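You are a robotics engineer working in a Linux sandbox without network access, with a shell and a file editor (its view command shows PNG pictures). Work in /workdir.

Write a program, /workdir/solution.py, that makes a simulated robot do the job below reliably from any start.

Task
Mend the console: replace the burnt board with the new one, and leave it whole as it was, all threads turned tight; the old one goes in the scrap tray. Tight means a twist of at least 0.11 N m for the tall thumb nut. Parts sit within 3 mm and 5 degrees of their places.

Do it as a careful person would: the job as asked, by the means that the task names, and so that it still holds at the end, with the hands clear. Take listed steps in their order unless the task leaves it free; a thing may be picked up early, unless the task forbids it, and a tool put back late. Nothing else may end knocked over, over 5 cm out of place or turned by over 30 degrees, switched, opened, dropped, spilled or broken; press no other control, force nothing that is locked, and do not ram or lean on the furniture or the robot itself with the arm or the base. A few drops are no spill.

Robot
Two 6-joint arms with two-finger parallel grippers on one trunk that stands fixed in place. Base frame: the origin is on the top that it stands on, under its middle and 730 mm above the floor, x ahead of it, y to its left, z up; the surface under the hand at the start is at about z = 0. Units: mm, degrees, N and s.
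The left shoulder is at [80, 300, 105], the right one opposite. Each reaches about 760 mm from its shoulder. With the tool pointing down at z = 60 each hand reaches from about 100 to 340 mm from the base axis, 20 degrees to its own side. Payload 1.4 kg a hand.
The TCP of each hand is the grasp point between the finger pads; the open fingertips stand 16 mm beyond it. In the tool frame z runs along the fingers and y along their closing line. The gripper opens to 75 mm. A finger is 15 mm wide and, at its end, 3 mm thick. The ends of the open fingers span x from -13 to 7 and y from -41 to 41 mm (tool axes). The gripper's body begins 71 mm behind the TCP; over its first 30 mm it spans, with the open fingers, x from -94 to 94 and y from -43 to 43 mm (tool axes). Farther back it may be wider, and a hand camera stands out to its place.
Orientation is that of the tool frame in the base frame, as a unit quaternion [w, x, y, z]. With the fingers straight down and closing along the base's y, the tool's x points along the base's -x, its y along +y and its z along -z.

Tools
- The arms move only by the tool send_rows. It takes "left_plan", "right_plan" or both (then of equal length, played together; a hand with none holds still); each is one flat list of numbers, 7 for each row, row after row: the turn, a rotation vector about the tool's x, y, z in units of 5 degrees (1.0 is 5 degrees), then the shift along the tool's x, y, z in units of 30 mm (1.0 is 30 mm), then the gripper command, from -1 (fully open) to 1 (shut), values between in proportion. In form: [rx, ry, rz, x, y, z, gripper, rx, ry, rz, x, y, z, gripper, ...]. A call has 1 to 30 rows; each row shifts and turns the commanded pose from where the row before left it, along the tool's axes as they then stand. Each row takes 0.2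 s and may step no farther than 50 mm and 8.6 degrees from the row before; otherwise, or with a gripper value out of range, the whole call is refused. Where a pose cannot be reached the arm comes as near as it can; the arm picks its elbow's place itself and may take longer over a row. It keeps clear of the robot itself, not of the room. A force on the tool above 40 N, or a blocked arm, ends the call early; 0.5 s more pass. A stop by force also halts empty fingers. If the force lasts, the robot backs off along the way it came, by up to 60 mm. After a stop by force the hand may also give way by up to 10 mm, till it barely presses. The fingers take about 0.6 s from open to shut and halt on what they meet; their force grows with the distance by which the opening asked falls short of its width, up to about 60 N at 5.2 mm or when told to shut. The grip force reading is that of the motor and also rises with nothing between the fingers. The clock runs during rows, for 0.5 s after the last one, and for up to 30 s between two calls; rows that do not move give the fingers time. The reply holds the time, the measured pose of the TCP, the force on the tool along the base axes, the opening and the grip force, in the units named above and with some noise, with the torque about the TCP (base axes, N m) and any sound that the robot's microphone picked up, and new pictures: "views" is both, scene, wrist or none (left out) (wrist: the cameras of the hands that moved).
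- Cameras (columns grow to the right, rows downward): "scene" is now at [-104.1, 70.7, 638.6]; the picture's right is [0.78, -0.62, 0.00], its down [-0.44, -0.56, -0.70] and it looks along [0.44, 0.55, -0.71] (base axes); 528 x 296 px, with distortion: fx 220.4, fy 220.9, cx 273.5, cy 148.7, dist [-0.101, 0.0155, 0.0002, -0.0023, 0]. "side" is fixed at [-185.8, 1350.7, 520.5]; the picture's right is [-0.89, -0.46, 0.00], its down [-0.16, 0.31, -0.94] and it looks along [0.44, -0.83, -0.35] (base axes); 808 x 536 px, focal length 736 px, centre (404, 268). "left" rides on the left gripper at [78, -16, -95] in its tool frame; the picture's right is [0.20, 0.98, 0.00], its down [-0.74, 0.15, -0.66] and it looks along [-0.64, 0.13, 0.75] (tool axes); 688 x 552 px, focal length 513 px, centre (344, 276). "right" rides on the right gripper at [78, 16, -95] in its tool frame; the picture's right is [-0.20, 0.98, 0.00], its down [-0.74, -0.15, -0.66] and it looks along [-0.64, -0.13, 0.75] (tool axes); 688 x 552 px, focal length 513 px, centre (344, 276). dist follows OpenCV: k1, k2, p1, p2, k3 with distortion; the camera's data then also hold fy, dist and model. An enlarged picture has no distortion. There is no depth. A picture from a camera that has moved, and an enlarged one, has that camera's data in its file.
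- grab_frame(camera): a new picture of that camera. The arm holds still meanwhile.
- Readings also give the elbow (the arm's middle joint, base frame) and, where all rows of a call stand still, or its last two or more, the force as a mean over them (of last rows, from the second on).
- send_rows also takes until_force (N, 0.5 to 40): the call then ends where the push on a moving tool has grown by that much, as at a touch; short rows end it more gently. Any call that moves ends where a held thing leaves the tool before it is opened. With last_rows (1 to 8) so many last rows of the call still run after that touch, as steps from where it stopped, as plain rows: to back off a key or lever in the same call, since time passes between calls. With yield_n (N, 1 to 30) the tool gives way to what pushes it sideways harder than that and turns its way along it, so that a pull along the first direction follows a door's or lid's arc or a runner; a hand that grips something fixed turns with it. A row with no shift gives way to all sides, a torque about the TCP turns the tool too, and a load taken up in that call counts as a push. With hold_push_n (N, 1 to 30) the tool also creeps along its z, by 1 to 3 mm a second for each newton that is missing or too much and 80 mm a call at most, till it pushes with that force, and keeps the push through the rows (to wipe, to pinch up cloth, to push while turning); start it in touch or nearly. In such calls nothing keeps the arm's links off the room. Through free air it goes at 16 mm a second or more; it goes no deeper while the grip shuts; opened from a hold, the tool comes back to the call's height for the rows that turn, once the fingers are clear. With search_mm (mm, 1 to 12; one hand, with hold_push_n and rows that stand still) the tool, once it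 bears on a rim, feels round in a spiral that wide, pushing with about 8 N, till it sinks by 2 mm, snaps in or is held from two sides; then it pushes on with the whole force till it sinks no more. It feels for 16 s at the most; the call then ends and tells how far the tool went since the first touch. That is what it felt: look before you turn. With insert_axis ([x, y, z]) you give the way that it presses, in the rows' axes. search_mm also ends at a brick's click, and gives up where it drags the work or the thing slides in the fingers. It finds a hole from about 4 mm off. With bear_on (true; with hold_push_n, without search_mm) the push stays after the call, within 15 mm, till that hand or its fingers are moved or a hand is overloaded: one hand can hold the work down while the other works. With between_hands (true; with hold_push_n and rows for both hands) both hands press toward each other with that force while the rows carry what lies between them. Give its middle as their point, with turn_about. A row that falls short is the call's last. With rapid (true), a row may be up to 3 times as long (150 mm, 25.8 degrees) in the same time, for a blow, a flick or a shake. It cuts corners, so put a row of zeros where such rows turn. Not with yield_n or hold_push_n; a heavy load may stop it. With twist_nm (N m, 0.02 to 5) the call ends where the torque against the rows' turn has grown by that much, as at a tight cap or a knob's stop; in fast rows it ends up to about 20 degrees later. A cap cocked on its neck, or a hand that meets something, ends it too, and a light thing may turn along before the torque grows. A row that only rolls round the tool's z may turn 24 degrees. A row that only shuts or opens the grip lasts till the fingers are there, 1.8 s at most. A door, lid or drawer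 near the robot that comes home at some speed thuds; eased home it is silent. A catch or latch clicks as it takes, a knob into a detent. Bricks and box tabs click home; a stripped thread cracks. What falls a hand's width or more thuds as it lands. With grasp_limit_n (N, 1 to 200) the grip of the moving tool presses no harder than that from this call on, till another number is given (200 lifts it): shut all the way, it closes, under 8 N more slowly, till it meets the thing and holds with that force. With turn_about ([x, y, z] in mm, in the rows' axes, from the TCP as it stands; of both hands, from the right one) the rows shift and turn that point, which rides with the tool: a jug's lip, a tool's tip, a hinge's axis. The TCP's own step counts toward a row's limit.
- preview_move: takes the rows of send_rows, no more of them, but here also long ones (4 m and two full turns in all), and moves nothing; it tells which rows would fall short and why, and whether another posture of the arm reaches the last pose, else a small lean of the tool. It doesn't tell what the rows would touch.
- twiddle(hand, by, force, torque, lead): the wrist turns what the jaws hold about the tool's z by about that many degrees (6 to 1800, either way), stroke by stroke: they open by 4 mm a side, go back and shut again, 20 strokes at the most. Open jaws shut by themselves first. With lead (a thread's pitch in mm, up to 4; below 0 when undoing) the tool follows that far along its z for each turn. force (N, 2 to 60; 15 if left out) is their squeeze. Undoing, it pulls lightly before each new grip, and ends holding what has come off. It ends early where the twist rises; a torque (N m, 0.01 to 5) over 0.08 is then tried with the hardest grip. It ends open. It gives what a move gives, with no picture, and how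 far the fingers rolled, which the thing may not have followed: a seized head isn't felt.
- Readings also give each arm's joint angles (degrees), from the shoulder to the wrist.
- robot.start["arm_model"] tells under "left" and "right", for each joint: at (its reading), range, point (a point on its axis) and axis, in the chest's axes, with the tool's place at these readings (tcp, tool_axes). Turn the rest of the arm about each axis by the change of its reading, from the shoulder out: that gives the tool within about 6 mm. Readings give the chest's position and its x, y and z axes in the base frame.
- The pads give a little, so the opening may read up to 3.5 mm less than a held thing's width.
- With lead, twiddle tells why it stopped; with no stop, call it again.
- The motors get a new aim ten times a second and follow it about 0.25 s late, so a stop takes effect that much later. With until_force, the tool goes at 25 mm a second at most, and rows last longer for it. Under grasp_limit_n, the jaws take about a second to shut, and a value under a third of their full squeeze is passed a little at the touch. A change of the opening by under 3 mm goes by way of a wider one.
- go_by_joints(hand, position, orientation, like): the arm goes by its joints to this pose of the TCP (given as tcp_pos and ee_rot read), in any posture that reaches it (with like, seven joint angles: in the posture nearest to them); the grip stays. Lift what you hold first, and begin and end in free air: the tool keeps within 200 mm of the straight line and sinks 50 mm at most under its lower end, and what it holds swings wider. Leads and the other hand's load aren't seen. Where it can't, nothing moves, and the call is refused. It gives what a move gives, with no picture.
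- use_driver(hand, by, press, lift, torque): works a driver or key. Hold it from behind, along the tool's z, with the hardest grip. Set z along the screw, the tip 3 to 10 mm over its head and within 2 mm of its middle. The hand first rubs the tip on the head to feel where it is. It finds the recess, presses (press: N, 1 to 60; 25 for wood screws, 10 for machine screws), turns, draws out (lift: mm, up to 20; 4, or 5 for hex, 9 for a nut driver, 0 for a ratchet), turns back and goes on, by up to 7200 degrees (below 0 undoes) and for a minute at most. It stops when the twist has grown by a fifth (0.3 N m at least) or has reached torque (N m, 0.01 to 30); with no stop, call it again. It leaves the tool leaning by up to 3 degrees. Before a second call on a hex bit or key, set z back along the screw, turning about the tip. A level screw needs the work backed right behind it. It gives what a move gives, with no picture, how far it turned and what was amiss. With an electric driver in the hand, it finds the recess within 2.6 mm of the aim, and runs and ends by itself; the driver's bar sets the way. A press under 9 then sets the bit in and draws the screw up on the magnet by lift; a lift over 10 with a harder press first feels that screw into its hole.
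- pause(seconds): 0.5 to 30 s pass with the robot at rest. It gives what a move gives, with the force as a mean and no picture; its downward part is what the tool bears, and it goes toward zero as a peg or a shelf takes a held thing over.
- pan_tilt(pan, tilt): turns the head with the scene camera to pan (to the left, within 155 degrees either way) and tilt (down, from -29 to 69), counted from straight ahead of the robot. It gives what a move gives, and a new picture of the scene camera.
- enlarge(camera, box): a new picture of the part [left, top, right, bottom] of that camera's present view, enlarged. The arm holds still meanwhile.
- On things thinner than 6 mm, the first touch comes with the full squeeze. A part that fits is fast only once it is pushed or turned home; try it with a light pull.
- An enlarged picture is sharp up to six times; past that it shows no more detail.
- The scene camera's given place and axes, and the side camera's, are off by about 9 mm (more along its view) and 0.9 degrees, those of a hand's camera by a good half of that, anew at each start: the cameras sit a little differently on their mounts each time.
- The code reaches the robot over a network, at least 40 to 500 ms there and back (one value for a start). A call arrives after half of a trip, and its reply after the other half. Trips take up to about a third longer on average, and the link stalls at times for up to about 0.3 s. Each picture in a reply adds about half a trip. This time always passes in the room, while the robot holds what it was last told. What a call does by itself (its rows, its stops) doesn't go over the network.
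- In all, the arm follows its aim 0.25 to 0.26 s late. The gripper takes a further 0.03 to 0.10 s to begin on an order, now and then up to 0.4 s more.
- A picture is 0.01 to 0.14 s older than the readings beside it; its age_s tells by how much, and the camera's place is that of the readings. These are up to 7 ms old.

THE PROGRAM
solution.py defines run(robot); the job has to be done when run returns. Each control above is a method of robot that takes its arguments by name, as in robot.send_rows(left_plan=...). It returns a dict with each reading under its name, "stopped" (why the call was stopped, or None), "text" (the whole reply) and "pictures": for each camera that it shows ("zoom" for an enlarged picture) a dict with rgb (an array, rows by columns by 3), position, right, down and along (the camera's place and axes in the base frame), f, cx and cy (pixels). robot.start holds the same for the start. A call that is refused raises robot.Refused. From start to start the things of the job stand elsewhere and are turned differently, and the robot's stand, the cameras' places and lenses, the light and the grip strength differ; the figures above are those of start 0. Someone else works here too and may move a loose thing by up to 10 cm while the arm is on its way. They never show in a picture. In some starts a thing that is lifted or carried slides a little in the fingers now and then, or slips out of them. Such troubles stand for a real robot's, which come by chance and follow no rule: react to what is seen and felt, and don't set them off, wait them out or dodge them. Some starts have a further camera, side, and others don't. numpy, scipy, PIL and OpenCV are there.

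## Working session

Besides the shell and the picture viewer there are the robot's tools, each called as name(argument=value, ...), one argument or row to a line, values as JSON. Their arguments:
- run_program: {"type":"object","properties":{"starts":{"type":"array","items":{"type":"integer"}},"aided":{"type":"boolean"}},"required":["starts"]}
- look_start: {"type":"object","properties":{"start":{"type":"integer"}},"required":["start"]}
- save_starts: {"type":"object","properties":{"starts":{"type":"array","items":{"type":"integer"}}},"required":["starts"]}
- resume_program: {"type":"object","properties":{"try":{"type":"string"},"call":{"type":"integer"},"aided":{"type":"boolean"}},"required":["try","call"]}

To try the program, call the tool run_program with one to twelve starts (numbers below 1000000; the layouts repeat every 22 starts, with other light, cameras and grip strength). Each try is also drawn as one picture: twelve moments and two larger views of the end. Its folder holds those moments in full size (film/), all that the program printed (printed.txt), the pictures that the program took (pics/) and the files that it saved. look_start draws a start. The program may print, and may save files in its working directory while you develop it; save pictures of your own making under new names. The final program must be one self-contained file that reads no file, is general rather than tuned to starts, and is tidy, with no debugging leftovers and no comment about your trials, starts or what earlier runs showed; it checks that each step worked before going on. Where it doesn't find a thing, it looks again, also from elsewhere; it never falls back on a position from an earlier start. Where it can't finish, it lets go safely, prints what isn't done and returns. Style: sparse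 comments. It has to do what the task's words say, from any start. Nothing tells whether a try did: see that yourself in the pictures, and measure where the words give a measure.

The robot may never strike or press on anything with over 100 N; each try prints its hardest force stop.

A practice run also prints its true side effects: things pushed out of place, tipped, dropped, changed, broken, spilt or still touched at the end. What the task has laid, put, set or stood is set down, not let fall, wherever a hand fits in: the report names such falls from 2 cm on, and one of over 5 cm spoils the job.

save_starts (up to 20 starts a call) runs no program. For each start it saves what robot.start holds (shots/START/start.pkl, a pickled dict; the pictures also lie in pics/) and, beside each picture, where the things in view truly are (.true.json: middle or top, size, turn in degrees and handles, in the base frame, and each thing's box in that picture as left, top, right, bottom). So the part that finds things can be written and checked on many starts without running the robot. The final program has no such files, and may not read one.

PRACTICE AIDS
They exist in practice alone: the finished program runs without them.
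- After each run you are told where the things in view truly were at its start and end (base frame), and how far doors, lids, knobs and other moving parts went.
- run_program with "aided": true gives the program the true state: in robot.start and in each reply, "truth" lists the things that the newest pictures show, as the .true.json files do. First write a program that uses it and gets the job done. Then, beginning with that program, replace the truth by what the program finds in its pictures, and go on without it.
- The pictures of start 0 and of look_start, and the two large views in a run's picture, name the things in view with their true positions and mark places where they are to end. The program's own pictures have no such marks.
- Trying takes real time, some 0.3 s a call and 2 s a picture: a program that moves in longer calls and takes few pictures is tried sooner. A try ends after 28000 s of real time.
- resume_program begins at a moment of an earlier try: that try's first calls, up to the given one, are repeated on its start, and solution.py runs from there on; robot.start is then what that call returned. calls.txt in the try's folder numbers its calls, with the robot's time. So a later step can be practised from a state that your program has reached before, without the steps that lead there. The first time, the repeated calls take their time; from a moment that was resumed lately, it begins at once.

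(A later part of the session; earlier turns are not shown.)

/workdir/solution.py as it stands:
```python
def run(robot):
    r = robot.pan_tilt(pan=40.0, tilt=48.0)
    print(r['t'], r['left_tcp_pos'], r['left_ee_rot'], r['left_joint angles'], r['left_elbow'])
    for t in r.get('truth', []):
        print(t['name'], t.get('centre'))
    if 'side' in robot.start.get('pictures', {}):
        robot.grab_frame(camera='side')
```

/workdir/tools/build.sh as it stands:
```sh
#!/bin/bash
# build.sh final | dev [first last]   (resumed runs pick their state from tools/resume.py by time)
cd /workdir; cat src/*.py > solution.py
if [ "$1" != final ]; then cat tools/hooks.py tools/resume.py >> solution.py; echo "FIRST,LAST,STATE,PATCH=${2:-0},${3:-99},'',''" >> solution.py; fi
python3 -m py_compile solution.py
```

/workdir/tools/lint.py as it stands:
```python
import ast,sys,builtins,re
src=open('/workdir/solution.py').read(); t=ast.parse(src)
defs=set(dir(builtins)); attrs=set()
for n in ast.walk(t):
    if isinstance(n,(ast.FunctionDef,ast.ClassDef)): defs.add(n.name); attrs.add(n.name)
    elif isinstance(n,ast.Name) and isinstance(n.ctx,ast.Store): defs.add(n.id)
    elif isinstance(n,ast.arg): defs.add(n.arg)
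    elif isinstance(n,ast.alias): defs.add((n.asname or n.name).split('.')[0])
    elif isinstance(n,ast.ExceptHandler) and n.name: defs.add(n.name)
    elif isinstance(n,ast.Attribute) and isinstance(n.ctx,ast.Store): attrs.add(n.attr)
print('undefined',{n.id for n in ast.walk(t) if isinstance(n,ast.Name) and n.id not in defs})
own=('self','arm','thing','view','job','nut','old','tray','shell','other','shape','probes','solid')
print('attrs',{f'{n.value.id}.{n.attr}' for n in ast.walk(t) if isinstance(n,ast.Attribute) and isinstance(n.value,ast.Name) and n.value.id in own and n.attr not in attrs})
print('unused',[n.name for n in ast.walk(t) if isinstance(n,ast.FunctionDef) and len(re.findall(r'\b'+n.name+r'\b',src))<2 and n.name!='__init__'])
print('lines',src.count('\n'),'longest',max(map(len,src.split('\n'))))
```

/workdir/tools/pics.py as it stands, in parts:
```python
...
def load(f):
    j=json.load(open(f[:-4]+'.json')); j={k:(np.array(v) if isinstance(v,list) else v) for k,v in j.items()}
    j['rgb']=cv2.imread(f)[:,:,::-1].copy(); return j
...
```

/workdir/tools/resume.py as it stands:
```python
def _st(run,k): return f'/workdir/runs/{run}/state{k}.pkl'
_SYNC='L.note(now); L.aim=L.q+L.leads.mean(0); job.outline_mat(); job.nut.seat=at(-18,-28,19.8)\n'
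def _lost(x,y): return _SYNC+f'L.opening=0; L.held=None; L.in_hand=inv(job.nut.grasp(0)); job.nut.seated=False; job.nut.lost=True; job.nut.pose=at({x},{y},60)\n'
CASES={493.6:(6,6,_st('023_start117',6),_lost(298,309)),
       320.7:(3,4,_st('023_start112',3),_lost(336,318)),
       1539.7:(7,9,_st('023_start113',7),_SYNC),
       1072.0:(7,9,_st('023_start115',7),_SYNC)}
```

```bash
cd /workdir && tools/build.sh final && python3 tools/lint.py && rm -rf /tmp/src_033 && cp -r src /tmp/src_033 && cp solution.py /tmp/final_033.py && tail -12 solution.py
```

```text
undefined set()
attrs {'thing.lies'}
unused ['run']
lines 1827 longest 145
                self.rest(arm)


def run(robot):
    job = Repair(robot)
    steps = job.steps()
    for number, (_, step) in enumerate(steps):
        trouble = job.attempt(step)
        if trouble:
            job.give_up()
            print(f'Stopped because {trouble}. Not done: {"; ".join(name for name, _ in steps[number:])}.')
            return
```

run_program(
  starts=[203,204,205,206,207,208,209,210,211,212,213,214],
)

```text
start 203: the program ran to its end; ended at 910 s after 452 calls; force stops 0; side effects: none; picture: runs/033_start203/film.png
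truly, at the start (base frame, mm): console base middle [333.0, 244.0, 21.0], turned -129.0 degrees; new board middle [343.0, -94.0, 14.0], turned -5.0 degrees; top shell middle [333.0, 244.0, 47.0], turned -129.0 degrees; game cartridge middle [352.0, 229.0, 57.0], turned -129.0 degrees; scrap tray top [229.0, 501.0, 10.0], turned -91.0 degrees; orange t-shirt middle [386.0, -217.0, 32.0], its own corners (two of the hem, then the upper outer ends) [[390.0, -296.0, 1.0], [382.0, -224.0, 1.0], [484.0, -168.0, 1.0], [309.0, -272.0, 1.0]], the middle of its top edge [408.0, -133.0, 5.0], 20% lying open; project mat middle [306.0, 265.0, 6.0], turned -91.0 degrees; console leaflet middle [585.0, 234.0, 133.0], turned -90.0 degrees; scrap tray middle [229.0, 501.0, 17.0], turned -91.0 degrees
truly, at the end (base frame, mm): console base middle [331.0, 245.0, 21.0], turned -128.0 degrees; new board middle [332.0, 292.0, 28.0], turned -128.0 degrees; top shell middle [331.0, 245.0, 47.0], turned -128.0 degrees; game cartridge middle [350.0, 231.0, 57.0], turned -128.0 degrees; burnt board middle [227.0, 507.0, 18.0], turned -94.0 degrees; scrap tray top [229.0, 501.0, 10.0], turned -91.0 degrees; scrap tray middle [229.0, 501.0, 17.0], turned -91.0 degrees; orange t-shirt middle [385.0, -218.0, 30.0], its own corners (two of the hem, then the upper outer ends) [[390.0, -296.0, 1.0], [382.0, -224.0, 1.0], [484.0, -168.0, 1.0], [309.0, -272.0, 1.0]], the middle of its top edge [408.0, -133.0, 5.0], 20% lying open; project mat middle [306.0, 265.0, 6.0], turned -91.0 degrees

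start 204: the program ran to its end; ended at 961 s after 520 calls; force stops 0; side effects: none; picture: runs/033_start204/film.png
truly, at the start (base frame, mm): console base middle [285.0, 237.0, 21.0], turned -75.0 degrees; new board middle [346.0, -129.0, 14.0], turned -54.0 degrees; top shell middle [285.0, 237.0, 47.0], turned -75.0 degrees; game cartridge middle [308.0, 243.0, 57.0], turned -75.0 degrees; scrap tray top [220.0, 443.0, 10.0], turned -89.0 degrees; orange t-shirt middle [386.0, -267.0, 32.0], its own corners (two of the hem, then the upper outer ends) [[390.0, -346.0, 1.0], [382.0, -274.0, 1.0], [484.0, -218.0, 1.0], [309.0, -322.0, 1.0]], the middle of its top edge [408.0, -183.0, 5.0], 20% lying open; project mat middle [306.0, 210.0, 6.0], turned -89.0 degrees; console leaflet middle [593.0, 228.0, 133.0], turned -90.0 degrees; scrap tray middle [220.0, 443.0, 17.0], turned -89.0 degrees; project mat middle [345.0, 130.0, -247.0], turned -90.0 degrees
truly, at the end (base frame, mm): console base middle [286.0, 238.0, 21.0], turned -76.0 degrees; new board middle [248.0, 268.0, 28.0], turned -76.0 degrees; top shell middle [286.0, 238.0, 47.0], turned -76.0 degrees; game cartridge middle [309.0, 244.0, 57.0], turned -76.0 degrees; burnt board middle [221.0, 451.0, 18.0], turned 91.0 degrees; scrap tray top [220.0, 443.0, 10.0], turned -89.0 degrees; orange t-shirt middle [385.0, -266.0, 31.0], its own corners (two of the hem, then the upper outer ends) [[390.0, -346.0, 1.0], [382.0, -274.0, 1.0], [484.0, -218.0, 1.0], [309.0, -322.0, 1.0]], the middle of its top edge [408.0, -183.0, 5.0], 20% lying open; scrap tray middle [220.0, 443.0, 17.0], turned -89.0 degrees; project mat middle [306.0, 210.0, 6.0], turned -89.0 degrees

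start 205: the program ran to its end; ended at 868 s after 454 calls; force stops 0; side effects: none; picture: runs/033_start205/film.png
truly, at the start (base frame, mm): console base middle [334.0, 218.0, 21.0], turned -86.0 degrees; new board middle [296.0, -82.0, 14.0], turned 165.0 degrees; top shell middle [334.0, 218.0, 47.0], turned -86.0 degrees; game cartridge middle [358.0, 220.0, 57.0], turned -86.0 degrees; scrap tray top [356.0, 405.0, 10.0], turned 97.0 degrees; project mat middle [365.0, 270.0, 6.0], turned -90.0 degrees; orange t-shirt middle [436.0, -217.0, 32.0], its own corners (two of the hem, then the upper outer ends) [[440.0, -296.0, 1.0], [432.0, -224.0, 1.0], [534.0, -168.0, 1.0], [359.0, -272.0, 1.0]], the middle of its top edge [458.0, -133.0, 5.0], 20% lying open; scrap tray middle [356.0, 405.0, 17.0], turned 97.0 degrees; console leaflet middle [646.0, 261.0, 133.0], turned -90.0 degrees
truly, at the end (base frame, mm): console base middle [334.0, 220.0, 21.0], turned -87.0 degrees; new board middle [304.0, 258.0, 28.0], turned -88.0 degrees; top shell middle [334.0, 220.0, 47.0], turned -87.0 degrees; game cartridge middle [359.0, 222.0, 57.0], turned -87.0 degrees; burnt board middle [352.0, 408.0, 18.0], turned 96.0 degrees; scrap tray top [356.0, 405.0, 10.0], turned 97.0 degrees; orange t-shirt middle [436.0, -217.0, 32.0], its own corners (two of the hem, then the upper outer ends) [[440.0, -296.0, 1.0], [432.0, -224.0, 1.0], [534.0, -168.0, 1.0], [359.0, -272.0, 1.0]], the middle of its top edge [458.0, -133.0, 5.0], 20% lying open; scrap tray middle [356.0, 405.0, 17.0], turned 97.0 degrees; project mat middle [365.0, 270.0, 6.0], turned -90.0 degrees

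start 206: the program ran to its end; ended at 885 s after 439 calls; force stops 0; side effects: none; picture: runs/033_start206/film.png
truly, at the start (base frame, mm): console base middle [318.0, 242.0, 21.0], turned -79.0 degrees; new board middle [332.0, -22.0, 14.0], turned -29.0 degrees; top shell middle [318.0, 242.0, 47.0], turned -79.0 degrees; game cartridge middle [341.0, 246.0, 57.0], turned -79.0 degrees; scrap tray top [220.0, 448.0, 10.0], turned 78.0 degrees; project mat middle [313.0, 323.0, 6.0], turned -90.0 degrees; orange t-shirt middle [386.0, -167.0, 32.0], its own corners (two of the hem, then the upper outer ends) [[390.0, -246.0, 1.0], [382.0, -174.0, 1.0], [484.0, -118.0, 1.0], [309.0, -222.0, 1.0]], the middle of its top edge [408.0, -83.0, 5.0], 20% lying open; console leaflet middle [589.0, 299.0, 133.0], turned -89.0 degrees; scrap tray middle [220.0, 448.0, 17.0], turned 78.0 degrees
truly, at the end (base frame, mm): console base middle [318.0, 242.0, 21.0], turned -79.0 degrees; new board middle [282.0, 274.0, 28.0], turned -79.0 degrees; top shell middle [318.0, 242.0, 47.0], turned -79.0 degrees; game cartridge middle [342.0, 247.0, 57.0], turned -79.0 degrees; burnt board middle [218.0, 440.0, 18.0], turned 80.0 degrees; scrap tray top [220.0, 448.0, 10.0], turned 78.0 degrees; orange t-shirt middle [386.0, -167.0, 32.0], its own corners (two of the hem, then the upper outer ends) [[390.0, -246.0, 1.0], [382.0, -174.0, 1.0], [484.0, -118.0, 1.0], [309.0, -222.0, 1.0]], the middle of its top edge [408.0, -83.0, 5.0], 20% lying open; scrap tray middle [220.0, 448.0, 17.0], turned 78.0 degrees; project mat middle [313.0, 323.0, 6.0], turned -90.0 degrees

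start 207: the program ran to its end; ended at 869 s after 473 calls; force stops 0; side effects: none; picture: runs/033_start207/film.png
truly, at the start (base frame, mm): console base middle [399.0, 325.0, 21.0], turned -90.0 degrees; new board middle [333.0, -13.0, 14.0], turned -30.0 degrees; top shell middle [399.0, 325.0, 47.0], turned -90.0 degrees; game cartridge middle [423.0, 325.0, 57.0], turned -90.0 degrees; scrap tray top [254.0, 434.0, 10.0], turned -88.0 degrees; orange t-shirt middle [436.0, -267.0, 32.0], its own corners (two of the hem, then the upper outer ends) [[440.0, -346.0, 1.0], [432.0, -274.0, 1.0], [534.0, -218.0, 1.0], [359.0, -322.0, 1.0]], the middle of its top edge [458.0, -183.0, 5.0], 20% lying open; project mat middle [342.0, 202.0, 6.0], turned -88.0 degrees; scrap tray middle [254.0, 434.0, 17.0], turned -88.0 degrees; console leaflet middle [634.0, 292.0, 133.0], turned -88.0 degrees
truly, at the end (base frame, mm): console base middle [399.0, 325.0, 21.0], turned -90.0 degrees; new board middle [370.0, 363.0, 28.0], turned -90.0 degrees; top shell middle [399.0, 325.0, 47.0], turned -90.0 degrees; game cartridge middle [423.0, 325.0, 57.0], turned -89.0 degrees; burnt board middle [253.0, 444.0, 18.0], turned -87.0 degrees; scrap tray top [254.0, 434.0, 10.0], turned -88.0 degrees; orange t-shirt middle [436.0, -267.0, 32.0], its own corners (two of the hem, then the upper outer ends) [[440.0, -346.0, 1.0], [432.0, -274.0, 1.0], [534.0, -218.0, 1.0], [359.0, -322.0, 1.0]], the middle of its top edge [458.0, -183.0, 5.0], 20% lying open; scrap tray middle [254.0, 434.0, 17.0], turned -88.0 degrees; project mat middle [342.0, 202.0, 6.0], turned -88.0 degrees

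start 208: the program ran to its end; ended at 749 s after 413 calls; force stops 0; side effects: none; picture: runs/033_start208/film.png
truly, at the start (base frame, mm): console base middle [333.0, 245.0, 21.0], turned -52.0 degrees; new board middle [351.0, -13.0, 14.0], turned -24.0 degrees; top shell middle [333.0, 245.0, 47.0], turned -52.0 degrees; game cartridge middle [352.0, 259.0, 57.0], turned -52.0 degrees; scrap tray top [235.0, 505.0, 10.0], turned -90.0 degrees; orange t-shirt middle [386.0, -217.0, 32.0], its own corners (two of the hem, then the upper outer ends) [[390.0, -296.0, 1.0], [382.0, -224.0, 1.0], [484.0, -168.0, 1.0], [309.0, -272.0, 1.0]], the middle of its top edge [408.0, -133.0, 5.0], 20% lying open; project mat middle [315.0, 270.0, 6.0], turned -90.0 degrees; console leaflet middle [588.0, 262.0, 133.0], turned -91.0 degrees; scrap tray middle [235.0, 505.0, 17.0], turned -90.0 degrees
truly, at the end (base frame, mm): console base middle [333.0, 245.0, 21.0], turned -52.0 degrees; new board middle [287.0, 258.0, 28.0], turned -53.0 degrees; top shell middle [333.0, 245.0, 47.0], turned -52.0 degrees; game cartridge middle [351.0, 260.0, 57.0], turned -52.0 degrees; burnt board middle [234.0, 508.0, 18.0], turned 93.0 degrees; scrap tray top [235.0, 505.0, 10.0], turned -90.0 degrees; orange t-shirt middle [386.0, -217.0, 32.0], its own corners (two of the hem, then the upper outer ends) [[390.0, -296.0, 1.0], [382.0, -224.0, 1.0], [484.0, -168.0, 1.0], [309.0, -272.0, 1.0]], the middle of its top edge [408.0, -133.0, 5.0], 20% lying open; scrap tray middle [235.0, 505.0, 17.0], turned -90.0 degrees; project mat middle [315.0, 270.0, 6.0], turned -90.0 degrees

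start 209: the program ran to its end; ended at 981 s after 458 calls; force stops 0; side effects: none; picture: runs/033_start209/film.png
truly, at the start (base frame, mm): console base middle [364.0, 353.0, 21.0], turned -75.0 degrees; new board middle [236.0, 167.0, 14.0], turned 156.0 degrees; top shell middle [364.0, 353.0, 47.0], turned -75.0 degrees; game cartridge middle [387.0, 360.0, 57.0], turned -75.0 degrees; scrap tray top [225.0, 540.0, 10.0], turned -89.0 degrees; project mat middle [309.0, 306.0, 6.0], turned -89.0 degrees; orange t-shirt middle [386.0, -167.0, 32.0], its own corners (two of the hem, then the upper outer ends) [[390.0, -246.0, 1.0], [382.0, -174.0, 1.0], [484.0, -118.0, 1.0], [309.0, -222.0, 1.0]], the middle of its top edge [408.0, -83.0, 5.0], 20% lying open; console leaflet middle [587.0, 320.0, 133.0], turned -90.0 degrees; scrap tray middle [225.0, 540.0, 17.0], turned -89.0 degrees; project mat middle [345.0, 230.0, -247.0], turned -90.0 degrees
truly, at the end (base frame, mm): console base middle [364.0, 354.0, 21.0], turned -75.0 degrees; new board middle [326.0, 383.0, 28.0], turned -75.0 degrees; top shell middle [364.0, 354.0, 47.0], turned -75.0 degrees; game cartridge middle [388.0, 360.0, 57.0], turned -75.0 degrees; scrap tray top [225.0, 540.0, 10.0], turned -89.0 degrees; scrap tray middle [225.0, 540.0, 17.0], turned -89.0 degrees; orange t-shirt middle [386.0, -167.0, 32.0], its own corners (two of the hem, then the upper outer ends) [[390.0, -246.0, 1.0], [382.0, -174.0, 1.0], [484.0, -118.0, 1.0], [309.0, -222.0, 1.0]], the middle of its top edge [408.0, -83.0, 5.0], 20% lying open; project mat middle [309.0, 306.0, 6.0], turned -89.0 degrees; console leaflet middle [587.0, 320.0, 133.0], turned -90.0 degrees

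start 210: the program ran to its end; ended at 855 s after 457 calls; force stops 0; side effects: none; picture: runs/033_start210/film.png
truly, at the start (base frame, mm): console base middle [304.0, 219.0, 21.0], turned -100.0 degrees; new board middle [312.0, -113.0, 14.0], turned -99.0 degrees; top shell middle [304.0, 219.0, 47.0], turned -100.0 degrees; game cartridge middle [328.0, 215.0, 57.0], turned -100.0 degrees; scrap tray top [285.0, 405.0, 10.0], turned -90.0 degrees; orange t-shirt middle [436.0, -317.0, 32.0], its own corners (two of the hem, then the upper outer ends) [[440.0, -396.0, 1.0], [432.0, -324.0, 1.0], [534.0, -268.0, 1.0], [359.0, -372.0, 1.0]], the middle of its top edge [458.0, -233.0, 5.0], 20% lying open; project mat middle [365.0, 170.0, 6.0], turned -90.0 degrees; scrap tray middle [285.0, 405.0, 17.0], turned -90.0 degrees; console leaflet middle [644.0, 177.0, 133.0], turned -89.0 degrees
truly, at the end (base frame, mm): console base middle [304.0, 220.0, 21.0], turned -100.0 degrees; new board middle [282.0, 262.0, 28.0], turned -100.0 degrees; top shell middle [304.0, 220.0, 47.0], turned -100.0 degrees; game cartridge middle [328.0, 215.0, 57.0], turned -100.0 degrees; burnt board middle [284.0, 410.0, 18.0], turned -90.0 degrees; scrap tray top [285.0, 405.0, 10.0], turned -90.0 degrees; orange t-shirt middle [436.0, -317.0, 32.0], its own corners (two of the hem, then the upper outer ends) [[440.0, -396.0, 1.0], [432.0, -324.0, 1.0], [534.0, -268.0, 1.0], [359.0, -372.0, 1.0]], the middle of its top edge [458.0, -233.0, 5.0], 20% lying open; scrap tray middle [285.0, 405.0, 17.0], turned -90.0 degrees; project mat middle [365.0, 170.0, 6.0], turned -90.0 degrees

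start 211: the program ran to its end; ended at 880 s after 422 calls; force stops 0; side effects: none; picture: runs/033_start211/film.png
truly, at the start (base frame, mm): console base middle [414.0, 278.0, 21.0], turned -91.0 degrees; new board middle [285.0, 180.0, 14.0], turned 40.0 degrees; top shell middle [414.0, 278.0, 47.0], turned -91.0 degrees; game cartridge middle [438.0, 278.0, 57.0], turned -91.0 degrees; scrap tray top [277.0, 492.0, 10.0], turned 37.0 degrees; project mat middle [365.0, 370.0, 6.0], turned -90.0 degrees; orange t-shirt middle [436.0, -117.0, 32.0], its own corners (two of the hem, then the upper outer ends) [[440.0, -196.0, 1.0], [432.0, -124.0, 1.0], [534.0, -68.0, 1.0], [359.0, -172.0, 1.0]], the middle of its top edge [458.0, -33.0, 5.0], 20% lying open; console leaflet middle [637.0, 370.0, 133.0], turned -90.0 degrees; scrap tray middle [277.0, 492.0, 17.0], turned 37.0 degrees
truly, at the end (base frame, mm): console base middle [413.0, 279.0, 21.0], turned -91.0 degrees; new board middle [387.0, 318.0, 28.0], turned -91.0 degrees; top shell middle [413.0, 279.0, 47.0], turned -91.0 degrees; game cartridge middle [438.0, 278.0, 57.0], turned -91.0 degrees; burnt board middle [285.0, 499.0, 18.0], turned -144.0 degrees; scrap tray top [277.0, 492.0, 10.0], turned 37.0 degrees; scrap tray middle [277.0, 492.0, 17.0], turned 37.0 degrees; orange t-shirt middle [436.0, -117.0, 32.0], its own corners (two of the hem, then the upper outer ends) [[440.0, -196.0, 1.0], [432.0, -124.0, 1.0], [534.0, -68.0, 1.0], [359.0, -172.0, 1.0]], the middle of its top edge [458.0, -33.0, 5.0], 20% lying open; project mat middle [365.0, 370.0, 6.0], turned -90.0 degrees

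start 212: the program ran to its end; ended at 867 s after 441 calls; force stops 0; side effects: none; picture: runs/033_start212/film.png
truly, at the start (base frame, mm): console base middle [390.0, 235.0, 21.0], turned -114.0 degrees; new board middle [241.0, 268.0, 14.0], turned 155.0 degrees; top shell middle [390.0, 235.0, 47.0], turned -114.0 degrees; game cartridge middle [411.0, 225.0, 57.0], turned -114.0 degrees; scrap tray top [257.0, 467.0, 10.0], turned 79.0 degrees; project mat middle [365.0, 370.0, 6.0], turned -90.0 degrees; orange t-shirt middle [436.0, -117.0, 32.0], its own corners (two of the hem, then the upper outer ends) [[440.0, -196.0, 1.0], [432.0, -124.0, 1.0], [534.0, -68.0, 1.0], [359.0, -172.0, 1.0]], the middle of its top edge [458.0, -33.0, 5.0], 20% lying open; console leaflet middle [647.0, 277.0, 133.0], turned -90.0 degrees; scrap tray middle [257.0, 467.0, 17.0], turned 79.0 degrees
truly, at the end (base frame, mm): console base middle [389.0, 236.0, 21.0], turned -114.0 degrees; new board middle [379.0, 282.0, 28.0], turned -114.0 degrees; top shell middle [389.0, 236.0, 47.0], turned -114.0 degrees; game cartridge middle [411.0, 226.0, 57.0], turned -114.0 degrees; burnt board middle [257.0, 475.0, 18.0], turned -102.0 degrees; scrap tray top [257.0, 467.0, 10.0], turned 79.0 degrees; scrap tray middle [257.0, 467.0, 17.0], turned 79.0 degrees; orange t-shirt middle [436.0, -117.0, 32.0], its own corners (two of the hem, then the upper outer ends) [[440.0, -196.0, 1.0], [432.0, -124.0, 1.0], [534.0, -68.0, 1.0], [359.0, -172.0, 1.0]], the middle of its top edge [458.0, -33.0, 5.0], 20% lying open; project mat middle [365.0, 370.0, 6.0], turned -90.0 degrees

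start 213: the program ran to its end; ended at 791 s after 429 calls; force stops 0; side effects: none; picture: runs/033_start213/film.png
truly, at the start (base frame, mm): console base middle [429.0, 298.0, 21.0], turned -86.0 degrees; new board middle [259.0, 167.0, 14.0], turned -51.0 degrees; top shell middle [429.0, 298.0, 47.0], turned -86.0 degrees; game cartridge middle [453.0, 300.0, 57.0], turned -86.0 degrees; scrap tray top [261.0, 324.0, 10.0], turned 74.0 degrees; orange t-shirt middle [436.0, -217.0, 32.0], its own corners (two of the hem, then the upper outer ends) [[440.0, -296.0, 1.0], [432.0, -224.0, 1.0], [534.0, -168.0, 1.0], [359.0, -272.0, 1.0]], the middle of its top edge [458.0, -133.0, 5.0], 20% lying open; project mat middle [358.0, 269.0, 6.0], turned -89.0 degrees; scrap tray middle [261.0, 324.0, 17.0], turned 74.0 degrees; console leaflet middle [634.0, 207.0, 133.0], turned -90.0 degrees
truly, at the end (base frame, mm): console base middle [429.0, 299.0, 21.0], turned -86.0 degrees; new board middle [398.0, 336.0, 28.0], turned -87.0 degrees; top shell middle [429.0, 299.0, 47.0], turned -87.0 degrees; game cartridge middle [453.0, 300.0, 57.0], turned -87.0 degrees; burnt board middle [263.0, 332.0, 18.0], turned -103.0 degrees; scrap tray top [261.0, 323.0, 10.0], turned 74.0 degrees; orange t-shirt middle [436.0, -217.0, 32.0], its own corners (two of the hem, then the upper outer ends) [[440.0, -296.0, 1.0], [432.0, -224.0, 1.0], [534.0, -168.0, 1.0], [359.0, -272.0, 1.0]], the middle of its top edge [458.0, -133.0, 5.0], 20% lying open; scrap tray middle [261.0, 323.0, 17.0], turned 74.0 degrees; project mat middle [358.0, 269.0, 6.0], turned -89.0 degrees

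start 214: the program ran to its end; ended at 920 s after 511 calls; force stops 0; side effects: none; picture: runs/033_start214/film.png
truly, at the start (base frame, mm): console base middle [374.0, 215.0, 21.0], turned -89.0 degrees; new board middle [412.0, -60.0, 14.0], turned -163.0 degrees; top shell middle [374.0, 215.0, 47.0], turned -89.0 degrees; game cartridge middle [398.0, 216.0, 57.0], turned -89.0 degrees; scrap tray top [250.0, 404.0, 10.0], turned -91.0 degrees; orange t-shirt middle [435.0, -317.0, 32.0], its own corners (two of the hem, then the upper outer ends) [[440.0, -396.0, 1.0], [432.0, -324.0, 1.0], [534.0, -268.0, 1.0], [359.0, -372.0, 1.0]], the middle of its top edge [458.0, -233.0, 5.0], 20% lying open; project mat middle [327.0, 168.0, 6.0], turned -91.0 degrees; scrap tray middle [250.0, 404.0, 17.0], turned -91.0 degrees; console leaflet middle [613.0, 132.0, 133.0], turned -92.0 degrees
truly, at the end (base frame, mm): console base middle [374.0, 216.0, 21.0], turned -89.0 degrees; new board middle [345.0, 252.0, 28.0], turned -89.0 degrees; top shell middle [374.0, 216.0, 47.0], turned -89.0 degrees; game cartridge middle [399.0, 216.0, 57.0], turned -89.0 degrees; burnt board middle [248.0, 407.0, 18.0], turned 87.0 degrees; scrap tray top [250.0, 404.0, 10.0], turned -91.0 degrees; orange t-shirt middle [435.0, -317.0, 32.0], its own corners (two of the hem, then the upper outer ends) [[440.0, -396.0, 1.0], [432.0, -324.0, 1.0], [534.0, -268.0, 1.0], [359.0, -372.0, 1.0]], the middle of its top edge [458.0, -233.0, 5.0], 20% lying open; scrap tray middle [250.0, 404.0, 17.0], turned -91.0 degrees; project mat middle [327.0, 169.0, 6.0], turned -91.0 degrees
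```

```bash
cd /workdir; for s in $(seq 203 214); do echo "$s printed: $(wc -c < runs/033_start$s/printed.txt) pics $(ls runs/033_start$s/pics/*.png | wc -l) $(awk '{$1="";$2="";$3="";print}' runs/033_start$s/calls.txt | sort | uniq -c | tr -s ' ' | tr '\n' ';' | cut -c1-260)"; done; python3 - <<'EOF'
import cv2,numpy as np
ims=[]
for s in range(203,215):
    i=cv2.imread(f'/workdir/runs/033_start{s}/film.png'); 
    import glob
    f=sorted(glob.glob(f'/workdir/runs/033_start{s}/film/*'))[-1]; i=cv2.imread(f)[20:300,100:560].copy()
    cv2.putText(i,str(s),(5,270),0,.8,(0,255,255),2); ims.append(i)
cv2.imwrite('/workdir/view/a.png',np.vstack([np.hstack(ims[k:k+3]) for k in range(0,12,3)]))
EOF
```

```text
203 printed: 0 pics 94  6 enlarge; 5 go_by_joints; 78 grab_frame; 6 pan_tilt; 357 send_rows;
204 printed: 0 pics 110  6 enlarge; 3 go_by_joints; 94 grab_frame; 6 pan_tilt; 411 send_rows;
205 printed: 0 pics 100  6 enlarge; 3 go_by_joints; 84 grab_frame; 6 pan_tilt; 355 send_rows;
206 printed: 0 pics 94  6 enlarge; 2 go_by_joints; 78 grab_frame; 6 pan_tilt; 347 send_rows;
207 printed: 0 pics 99  6 enlarge; 3 go_by_joints; 83 grab_frame; 6 pan_tilt; 375 send_rows;
208 printed: 0 pics 91  6 enlarge; 2 go_by_joints; 75 grab_frame; 6 pan_tilt; 324 send_rows;
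209 printed: 0 pics 98  6 enlarge; 2 go_by_joints; 82 grab_frame; 6 pan_tilt; 362 send_rows;
210 printed: 0 pics 96  6 enlarge; 4 go_by_joints; 80 grab_frame; 6 pan_tilt; 361 send_rows;
211 printed: 0 pics 88  6 enlarge; 3 go_by_joints; 72 grab_frame; 6 pan_tilt; 335 send_rows;
212 printed: 0 pics 97  6 enlarge; 4 go_by_joints; 81 grab_frame; 6 pan_tilt; 344 send_rows;
213 printed: 0 pics 92  6 enlarge; 2 go_by_joints; 76 grab_frame; 6 pan_tilt; 339 send_rows;
214 printed: 0 pics 107  6 enlarge; 4 go_by_joints; 91 grab_frame; 6 pan_tilt; 404 send_rows;
```

View /workdir/view/a.png

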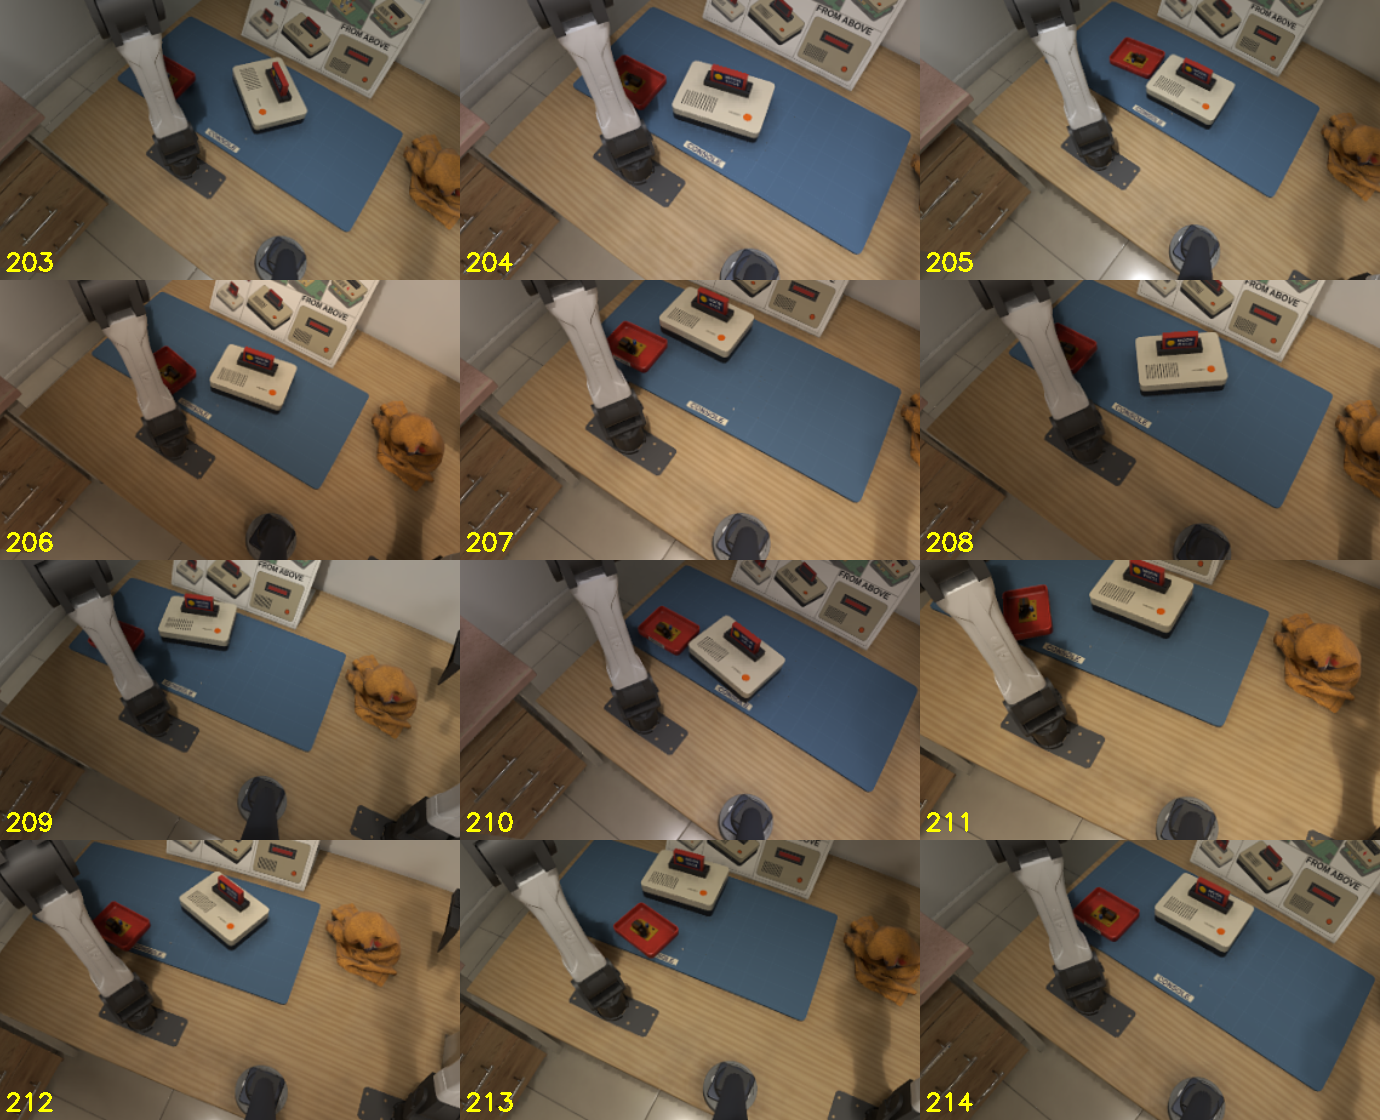

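```bash
cd /workdir && cat > /tmp/t23.py <<'EOF'
import glob,json,sys,numpy as np
for s in sys.argv[2:]:
    out=[]
    for f in sorted(glob.glob(f'/workdir/runs/{sys.argv[1]}_start{s}/pics/*_left.json')+glob.glob(f'/workdir/runs/{sys.argv[1]}_start{s}/pics/*_right.json')):
        d=json.load(open(f)); p=d['position']; n=f.split('/')[-1][:-5]
        if 218<p[2]<240 or 'right' in n: out.append(f"{n[:5]}({p[0]:.0f},{p[1]:.0f},{p[2]:.0f})")
    print(s,*out)
EOF
python3 /tmp/t23.py 033 $(seq 203 214)
```

```text
203 000_r(320,-279,221) 016_l(223,239,229) 216_l(169,400,230) 250_r(286,-279,244) 252_r(244,-84,168) 255_r(253,-80,142) 263_r(222,-88,144) 273_r(222,-90,160) 464_l(243,210,220) 490_l(316,153,236) 492_l(315,154,230) 494_l(315,155,226)
204 000_r(321,-279,220) 011_l(175,246,229) 215_l(142,358,228) 252_r(286,-279,244) 254_r(277,-42,163) 259_r(292,-40,162) 262_r(292,-41,134) 268_r(281,19,141) 279_r(277,20,156) 560_l(276,318,232) 562_l(276,318,226) 564_l(274,318,222)
205 000_r(320,-279,221) 011_l(244,240,230) 208_l(253,359,232) 239_r(287,-279,243) 242_r(243,-61,162) 245_r(248,-44,138) 252_r(240,-22,140) 262_r(241,-21,157) 303_l(228,234,229) 458_l(246,295,227) 486_l(337,299,239) 488_l(337,300,233) 490_l(337,298,230) 492_l(337,298,230) 494_l(338,299,228) 496_l(336,300,230)
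206 000_r(321,-279,220) 011_l(204,253,232) 213_l(143,361,234) 446_l(224,306,222) 473_l(313,322,240) 475_l(313,322,232) 477_l(312,323,227) 479_l(311,323,227) 481_l(312,324,227)
207 000_r(322,-278,220) 011_l(297,297,230) 024_l(432,244,222) 221_l(171,356,223) 457_l(262,196,231) 477_l(340,250,226) 505_l(432,243,239) 507_l(433,242,233) 509_l(432,241,229) 511_l(431,243,228) 513_l(432,245,228) 515_l(432,245,227)
208 000_r(320,-280,222) 011_l(204,248,230) 024_l(295,310,221) 210_l(180,402,231) 421_l(220,262,228) 453_l(299,310,237) 460_l(298,309,222)
209 000_l(320,278,222) 000_r(319,-279,225) 011_l(275,328,231) 220_l(172,452,231) 461_l(255,408,219) 489_l(341,433,231) 491_l(345,435,225) 493_l(346,435,224) 495_l(346,435,223) 497_l(344,435,221) 499_l(346,436,222) 501_l(345,435,222)
210 000_r(320,-279,221) 013_l(201,231,232) 027_l(329,293,219) 217_l(202,346,231) 246_r(286,-279,244) 248_r(278,-173,161) 250_r(286,-177,138) 259_r(230,-114,141) 270_r(231,-115,155) 462_l(240,311,227) 490_l(331,295,237) 492_l(330,294,231) 494_l(330,294,227) 496_l(332,295,228) 498_l(331,296,229)
211 000_r(321,-279,221) 013_l(289,272,230) 218_l(202,407,231) 432_l(364,208,235) 459_l(418,362,234) 461_l(418,361,227) 463_l(416,361,225)
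212 000_r(321,-280,220) 016_l(280,242,228) 029_l(396,144,220) 216_l(184,383,231) 244_l(190,394,232) 444_l(312,184,230) 472_l(398,148,233) 474_l(399,148,230) 476_l(398,147,228) 478_l(397,147,230) 480_l(396,147,228) 482_l(397,147,229) 489_l(394,148,219)
213 000_l(319,280,223) 000_r(322,-280,224) 011_l(336,285,221) 218_l(170,300,237) 259_l(328,283,234) 438_l(344,374,224) 466_l(477,224,237) 468_l(480,223,234) 470_l(481,222,229)
214 000_r(320,-279,221) 011_l(266,229,229) 213_l(150,332,226) 259_r(287,-279,243) 262_r(344,-62,161) 268_r(343,-55,137) 274_r(352,-71,137) 284_r(355,-69,160) 481_l(201,146,228) 521_l(283,289,226) 551_l(376,290,237) 553_l(377,289,231) 555_l(376,288,226)
```

```bash
cd /workdir && cat > /tmp/t24.py <<'EOF'
import glob,json,sys,cv2,numpy as np
def pics(run,s): return [(f[:-5]+'.png',json.load(open(f))['position']) for f in sorted(glob.glob(f'/workdir/runs/{run}_start{s}/pics/*_left.json'))]
def show(f,tag,w=345):
    im=(255*(cv2.imread(f)/255.)**.7).astype(np.uint8); cv2.putText(im,tag+' '+f.split('/')[-1][:3],(5,540),0,1.1,(0,255,255),2); return cv2.resize(im,(w,int(w*552/688)),interpolation=cv2.INTER_AREA)
def sheet(ims,c,out):
    ims+= [np.zeros_like(ims[0])]*(-len(ims)%c); cv2.imwrite(out,np.vstack([np.hstack(ims[k:k+c]) for k in range(0,len(ims),c)]))
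def nutpic(run,s):
    P=pics(run,s); z=np.array([p[2] for _,p in P]); k=max(i for i in range(5,len(P)) if (z[i-5:i]<166).all() and np.ptp(np.array([p for _,p in P[i-5:i]]),axis=0).max()<8)
    return P[k][0]
if __name__=='__main__':
    sheet([show(nutpic('033',s),str(s)) for s in range(203,215)],4,'/workdir/view/a.png')
    ims=[]
    for s,n in ((209,250),(205,303),(212,244),(213,259),(214,481)):
        P=pics('033',s); k=min(range(len(P)),key=lambda i:abs(int(P[i][0].split('/')[-1][:3])-n))
        ims+=[show(P[i][0],str(s)) for i in range(k-2,k+2)]
    sheet(ims,4,'/workdir/view/b.png')
EOF
python3 /tmp/t24.py
```

```text
(no output)
```

View /workdir/view/a.png

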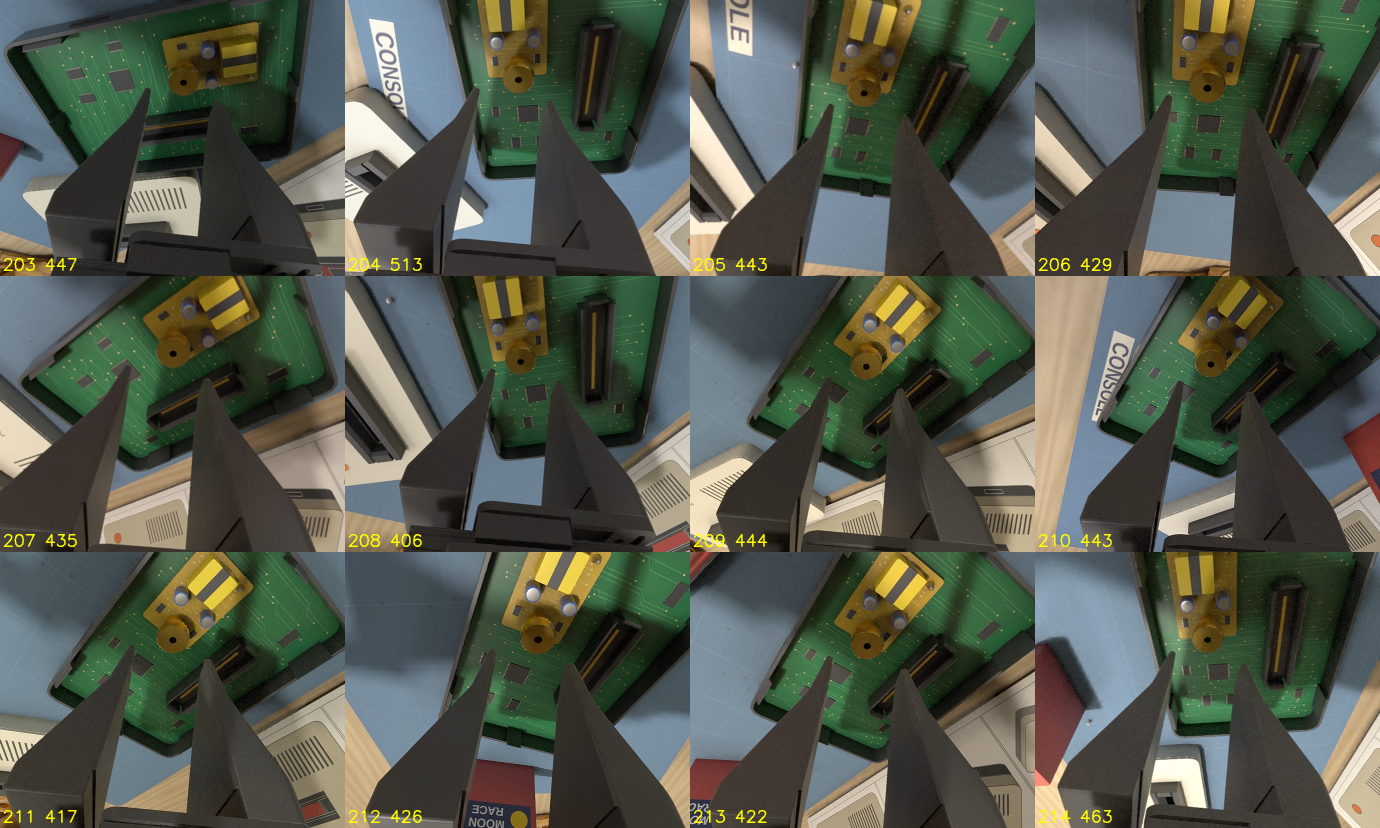

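View /workdir/view/b.png

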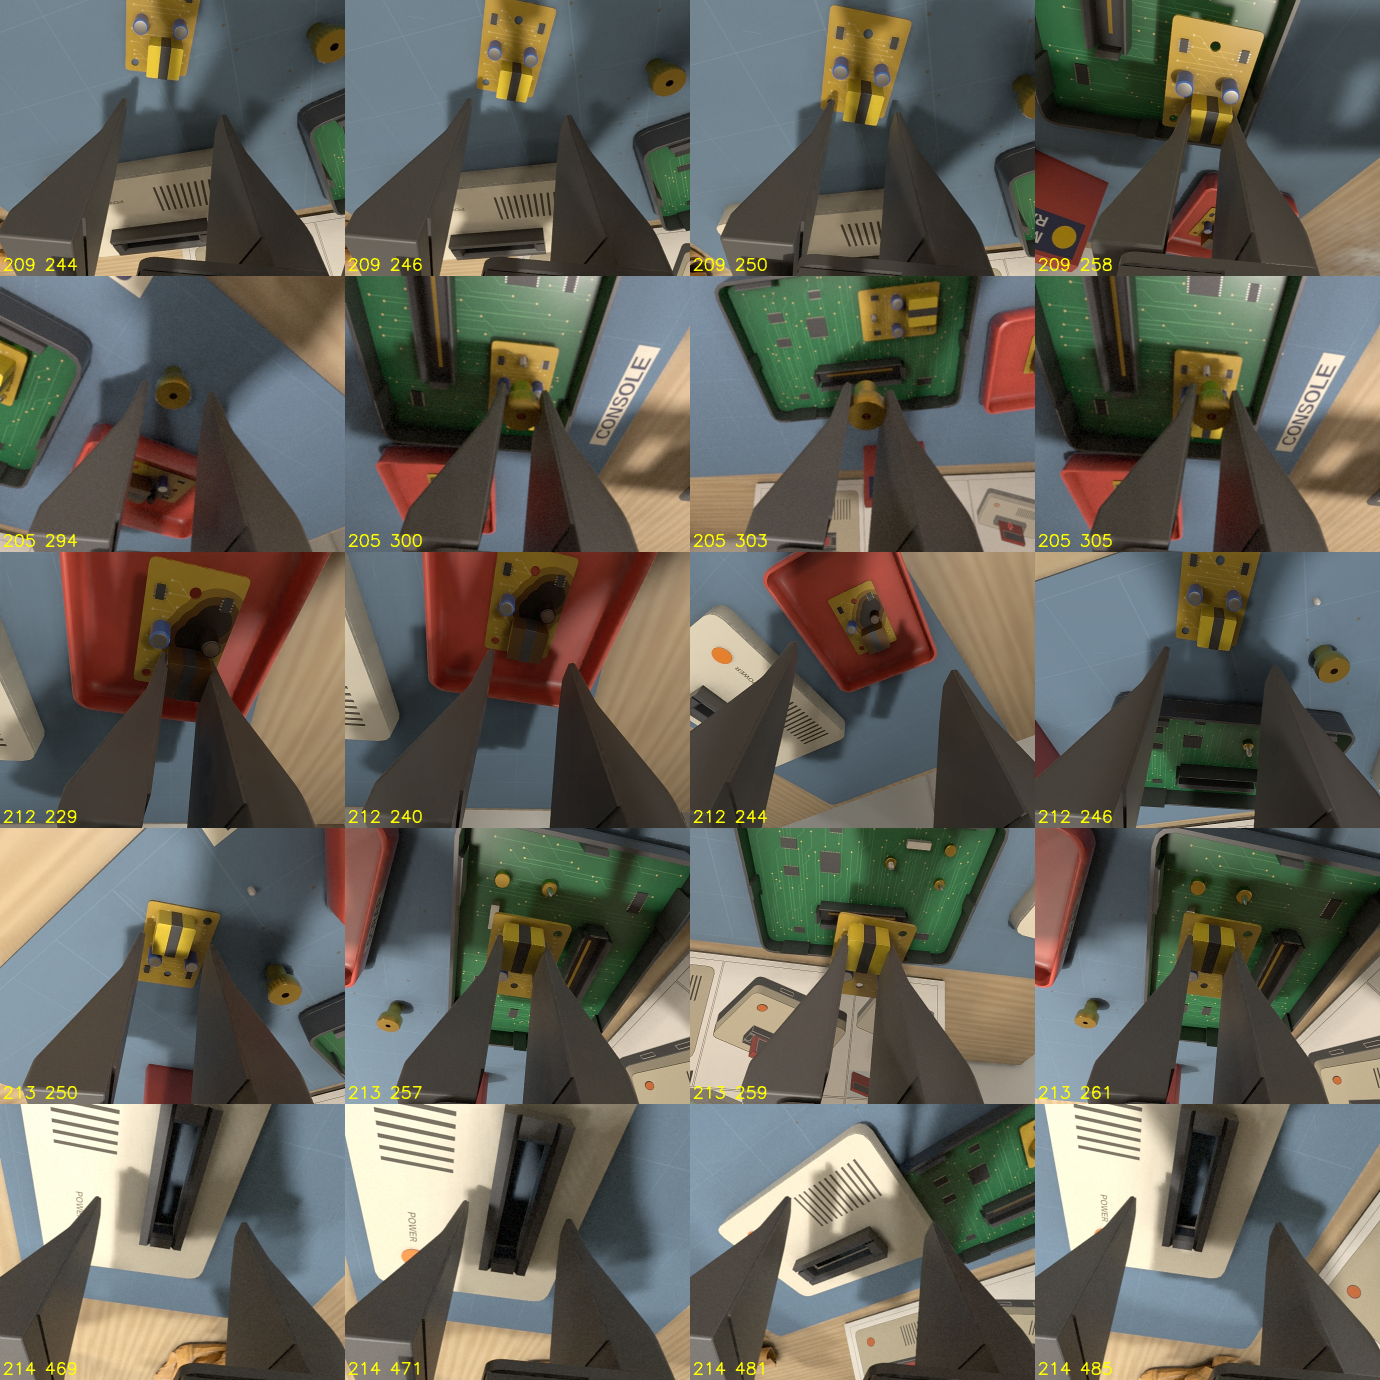

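```bash
cd /workdir && cmp solution.py /tmp/final_033.py && echo same && python3 -m py_compile solution.py && wc -l solution.py && grep -nE "open\(|pickle|truth|\.save\(|imwrite|np\.load" solution.py | head
```

```text
same
1827 solution.py
```

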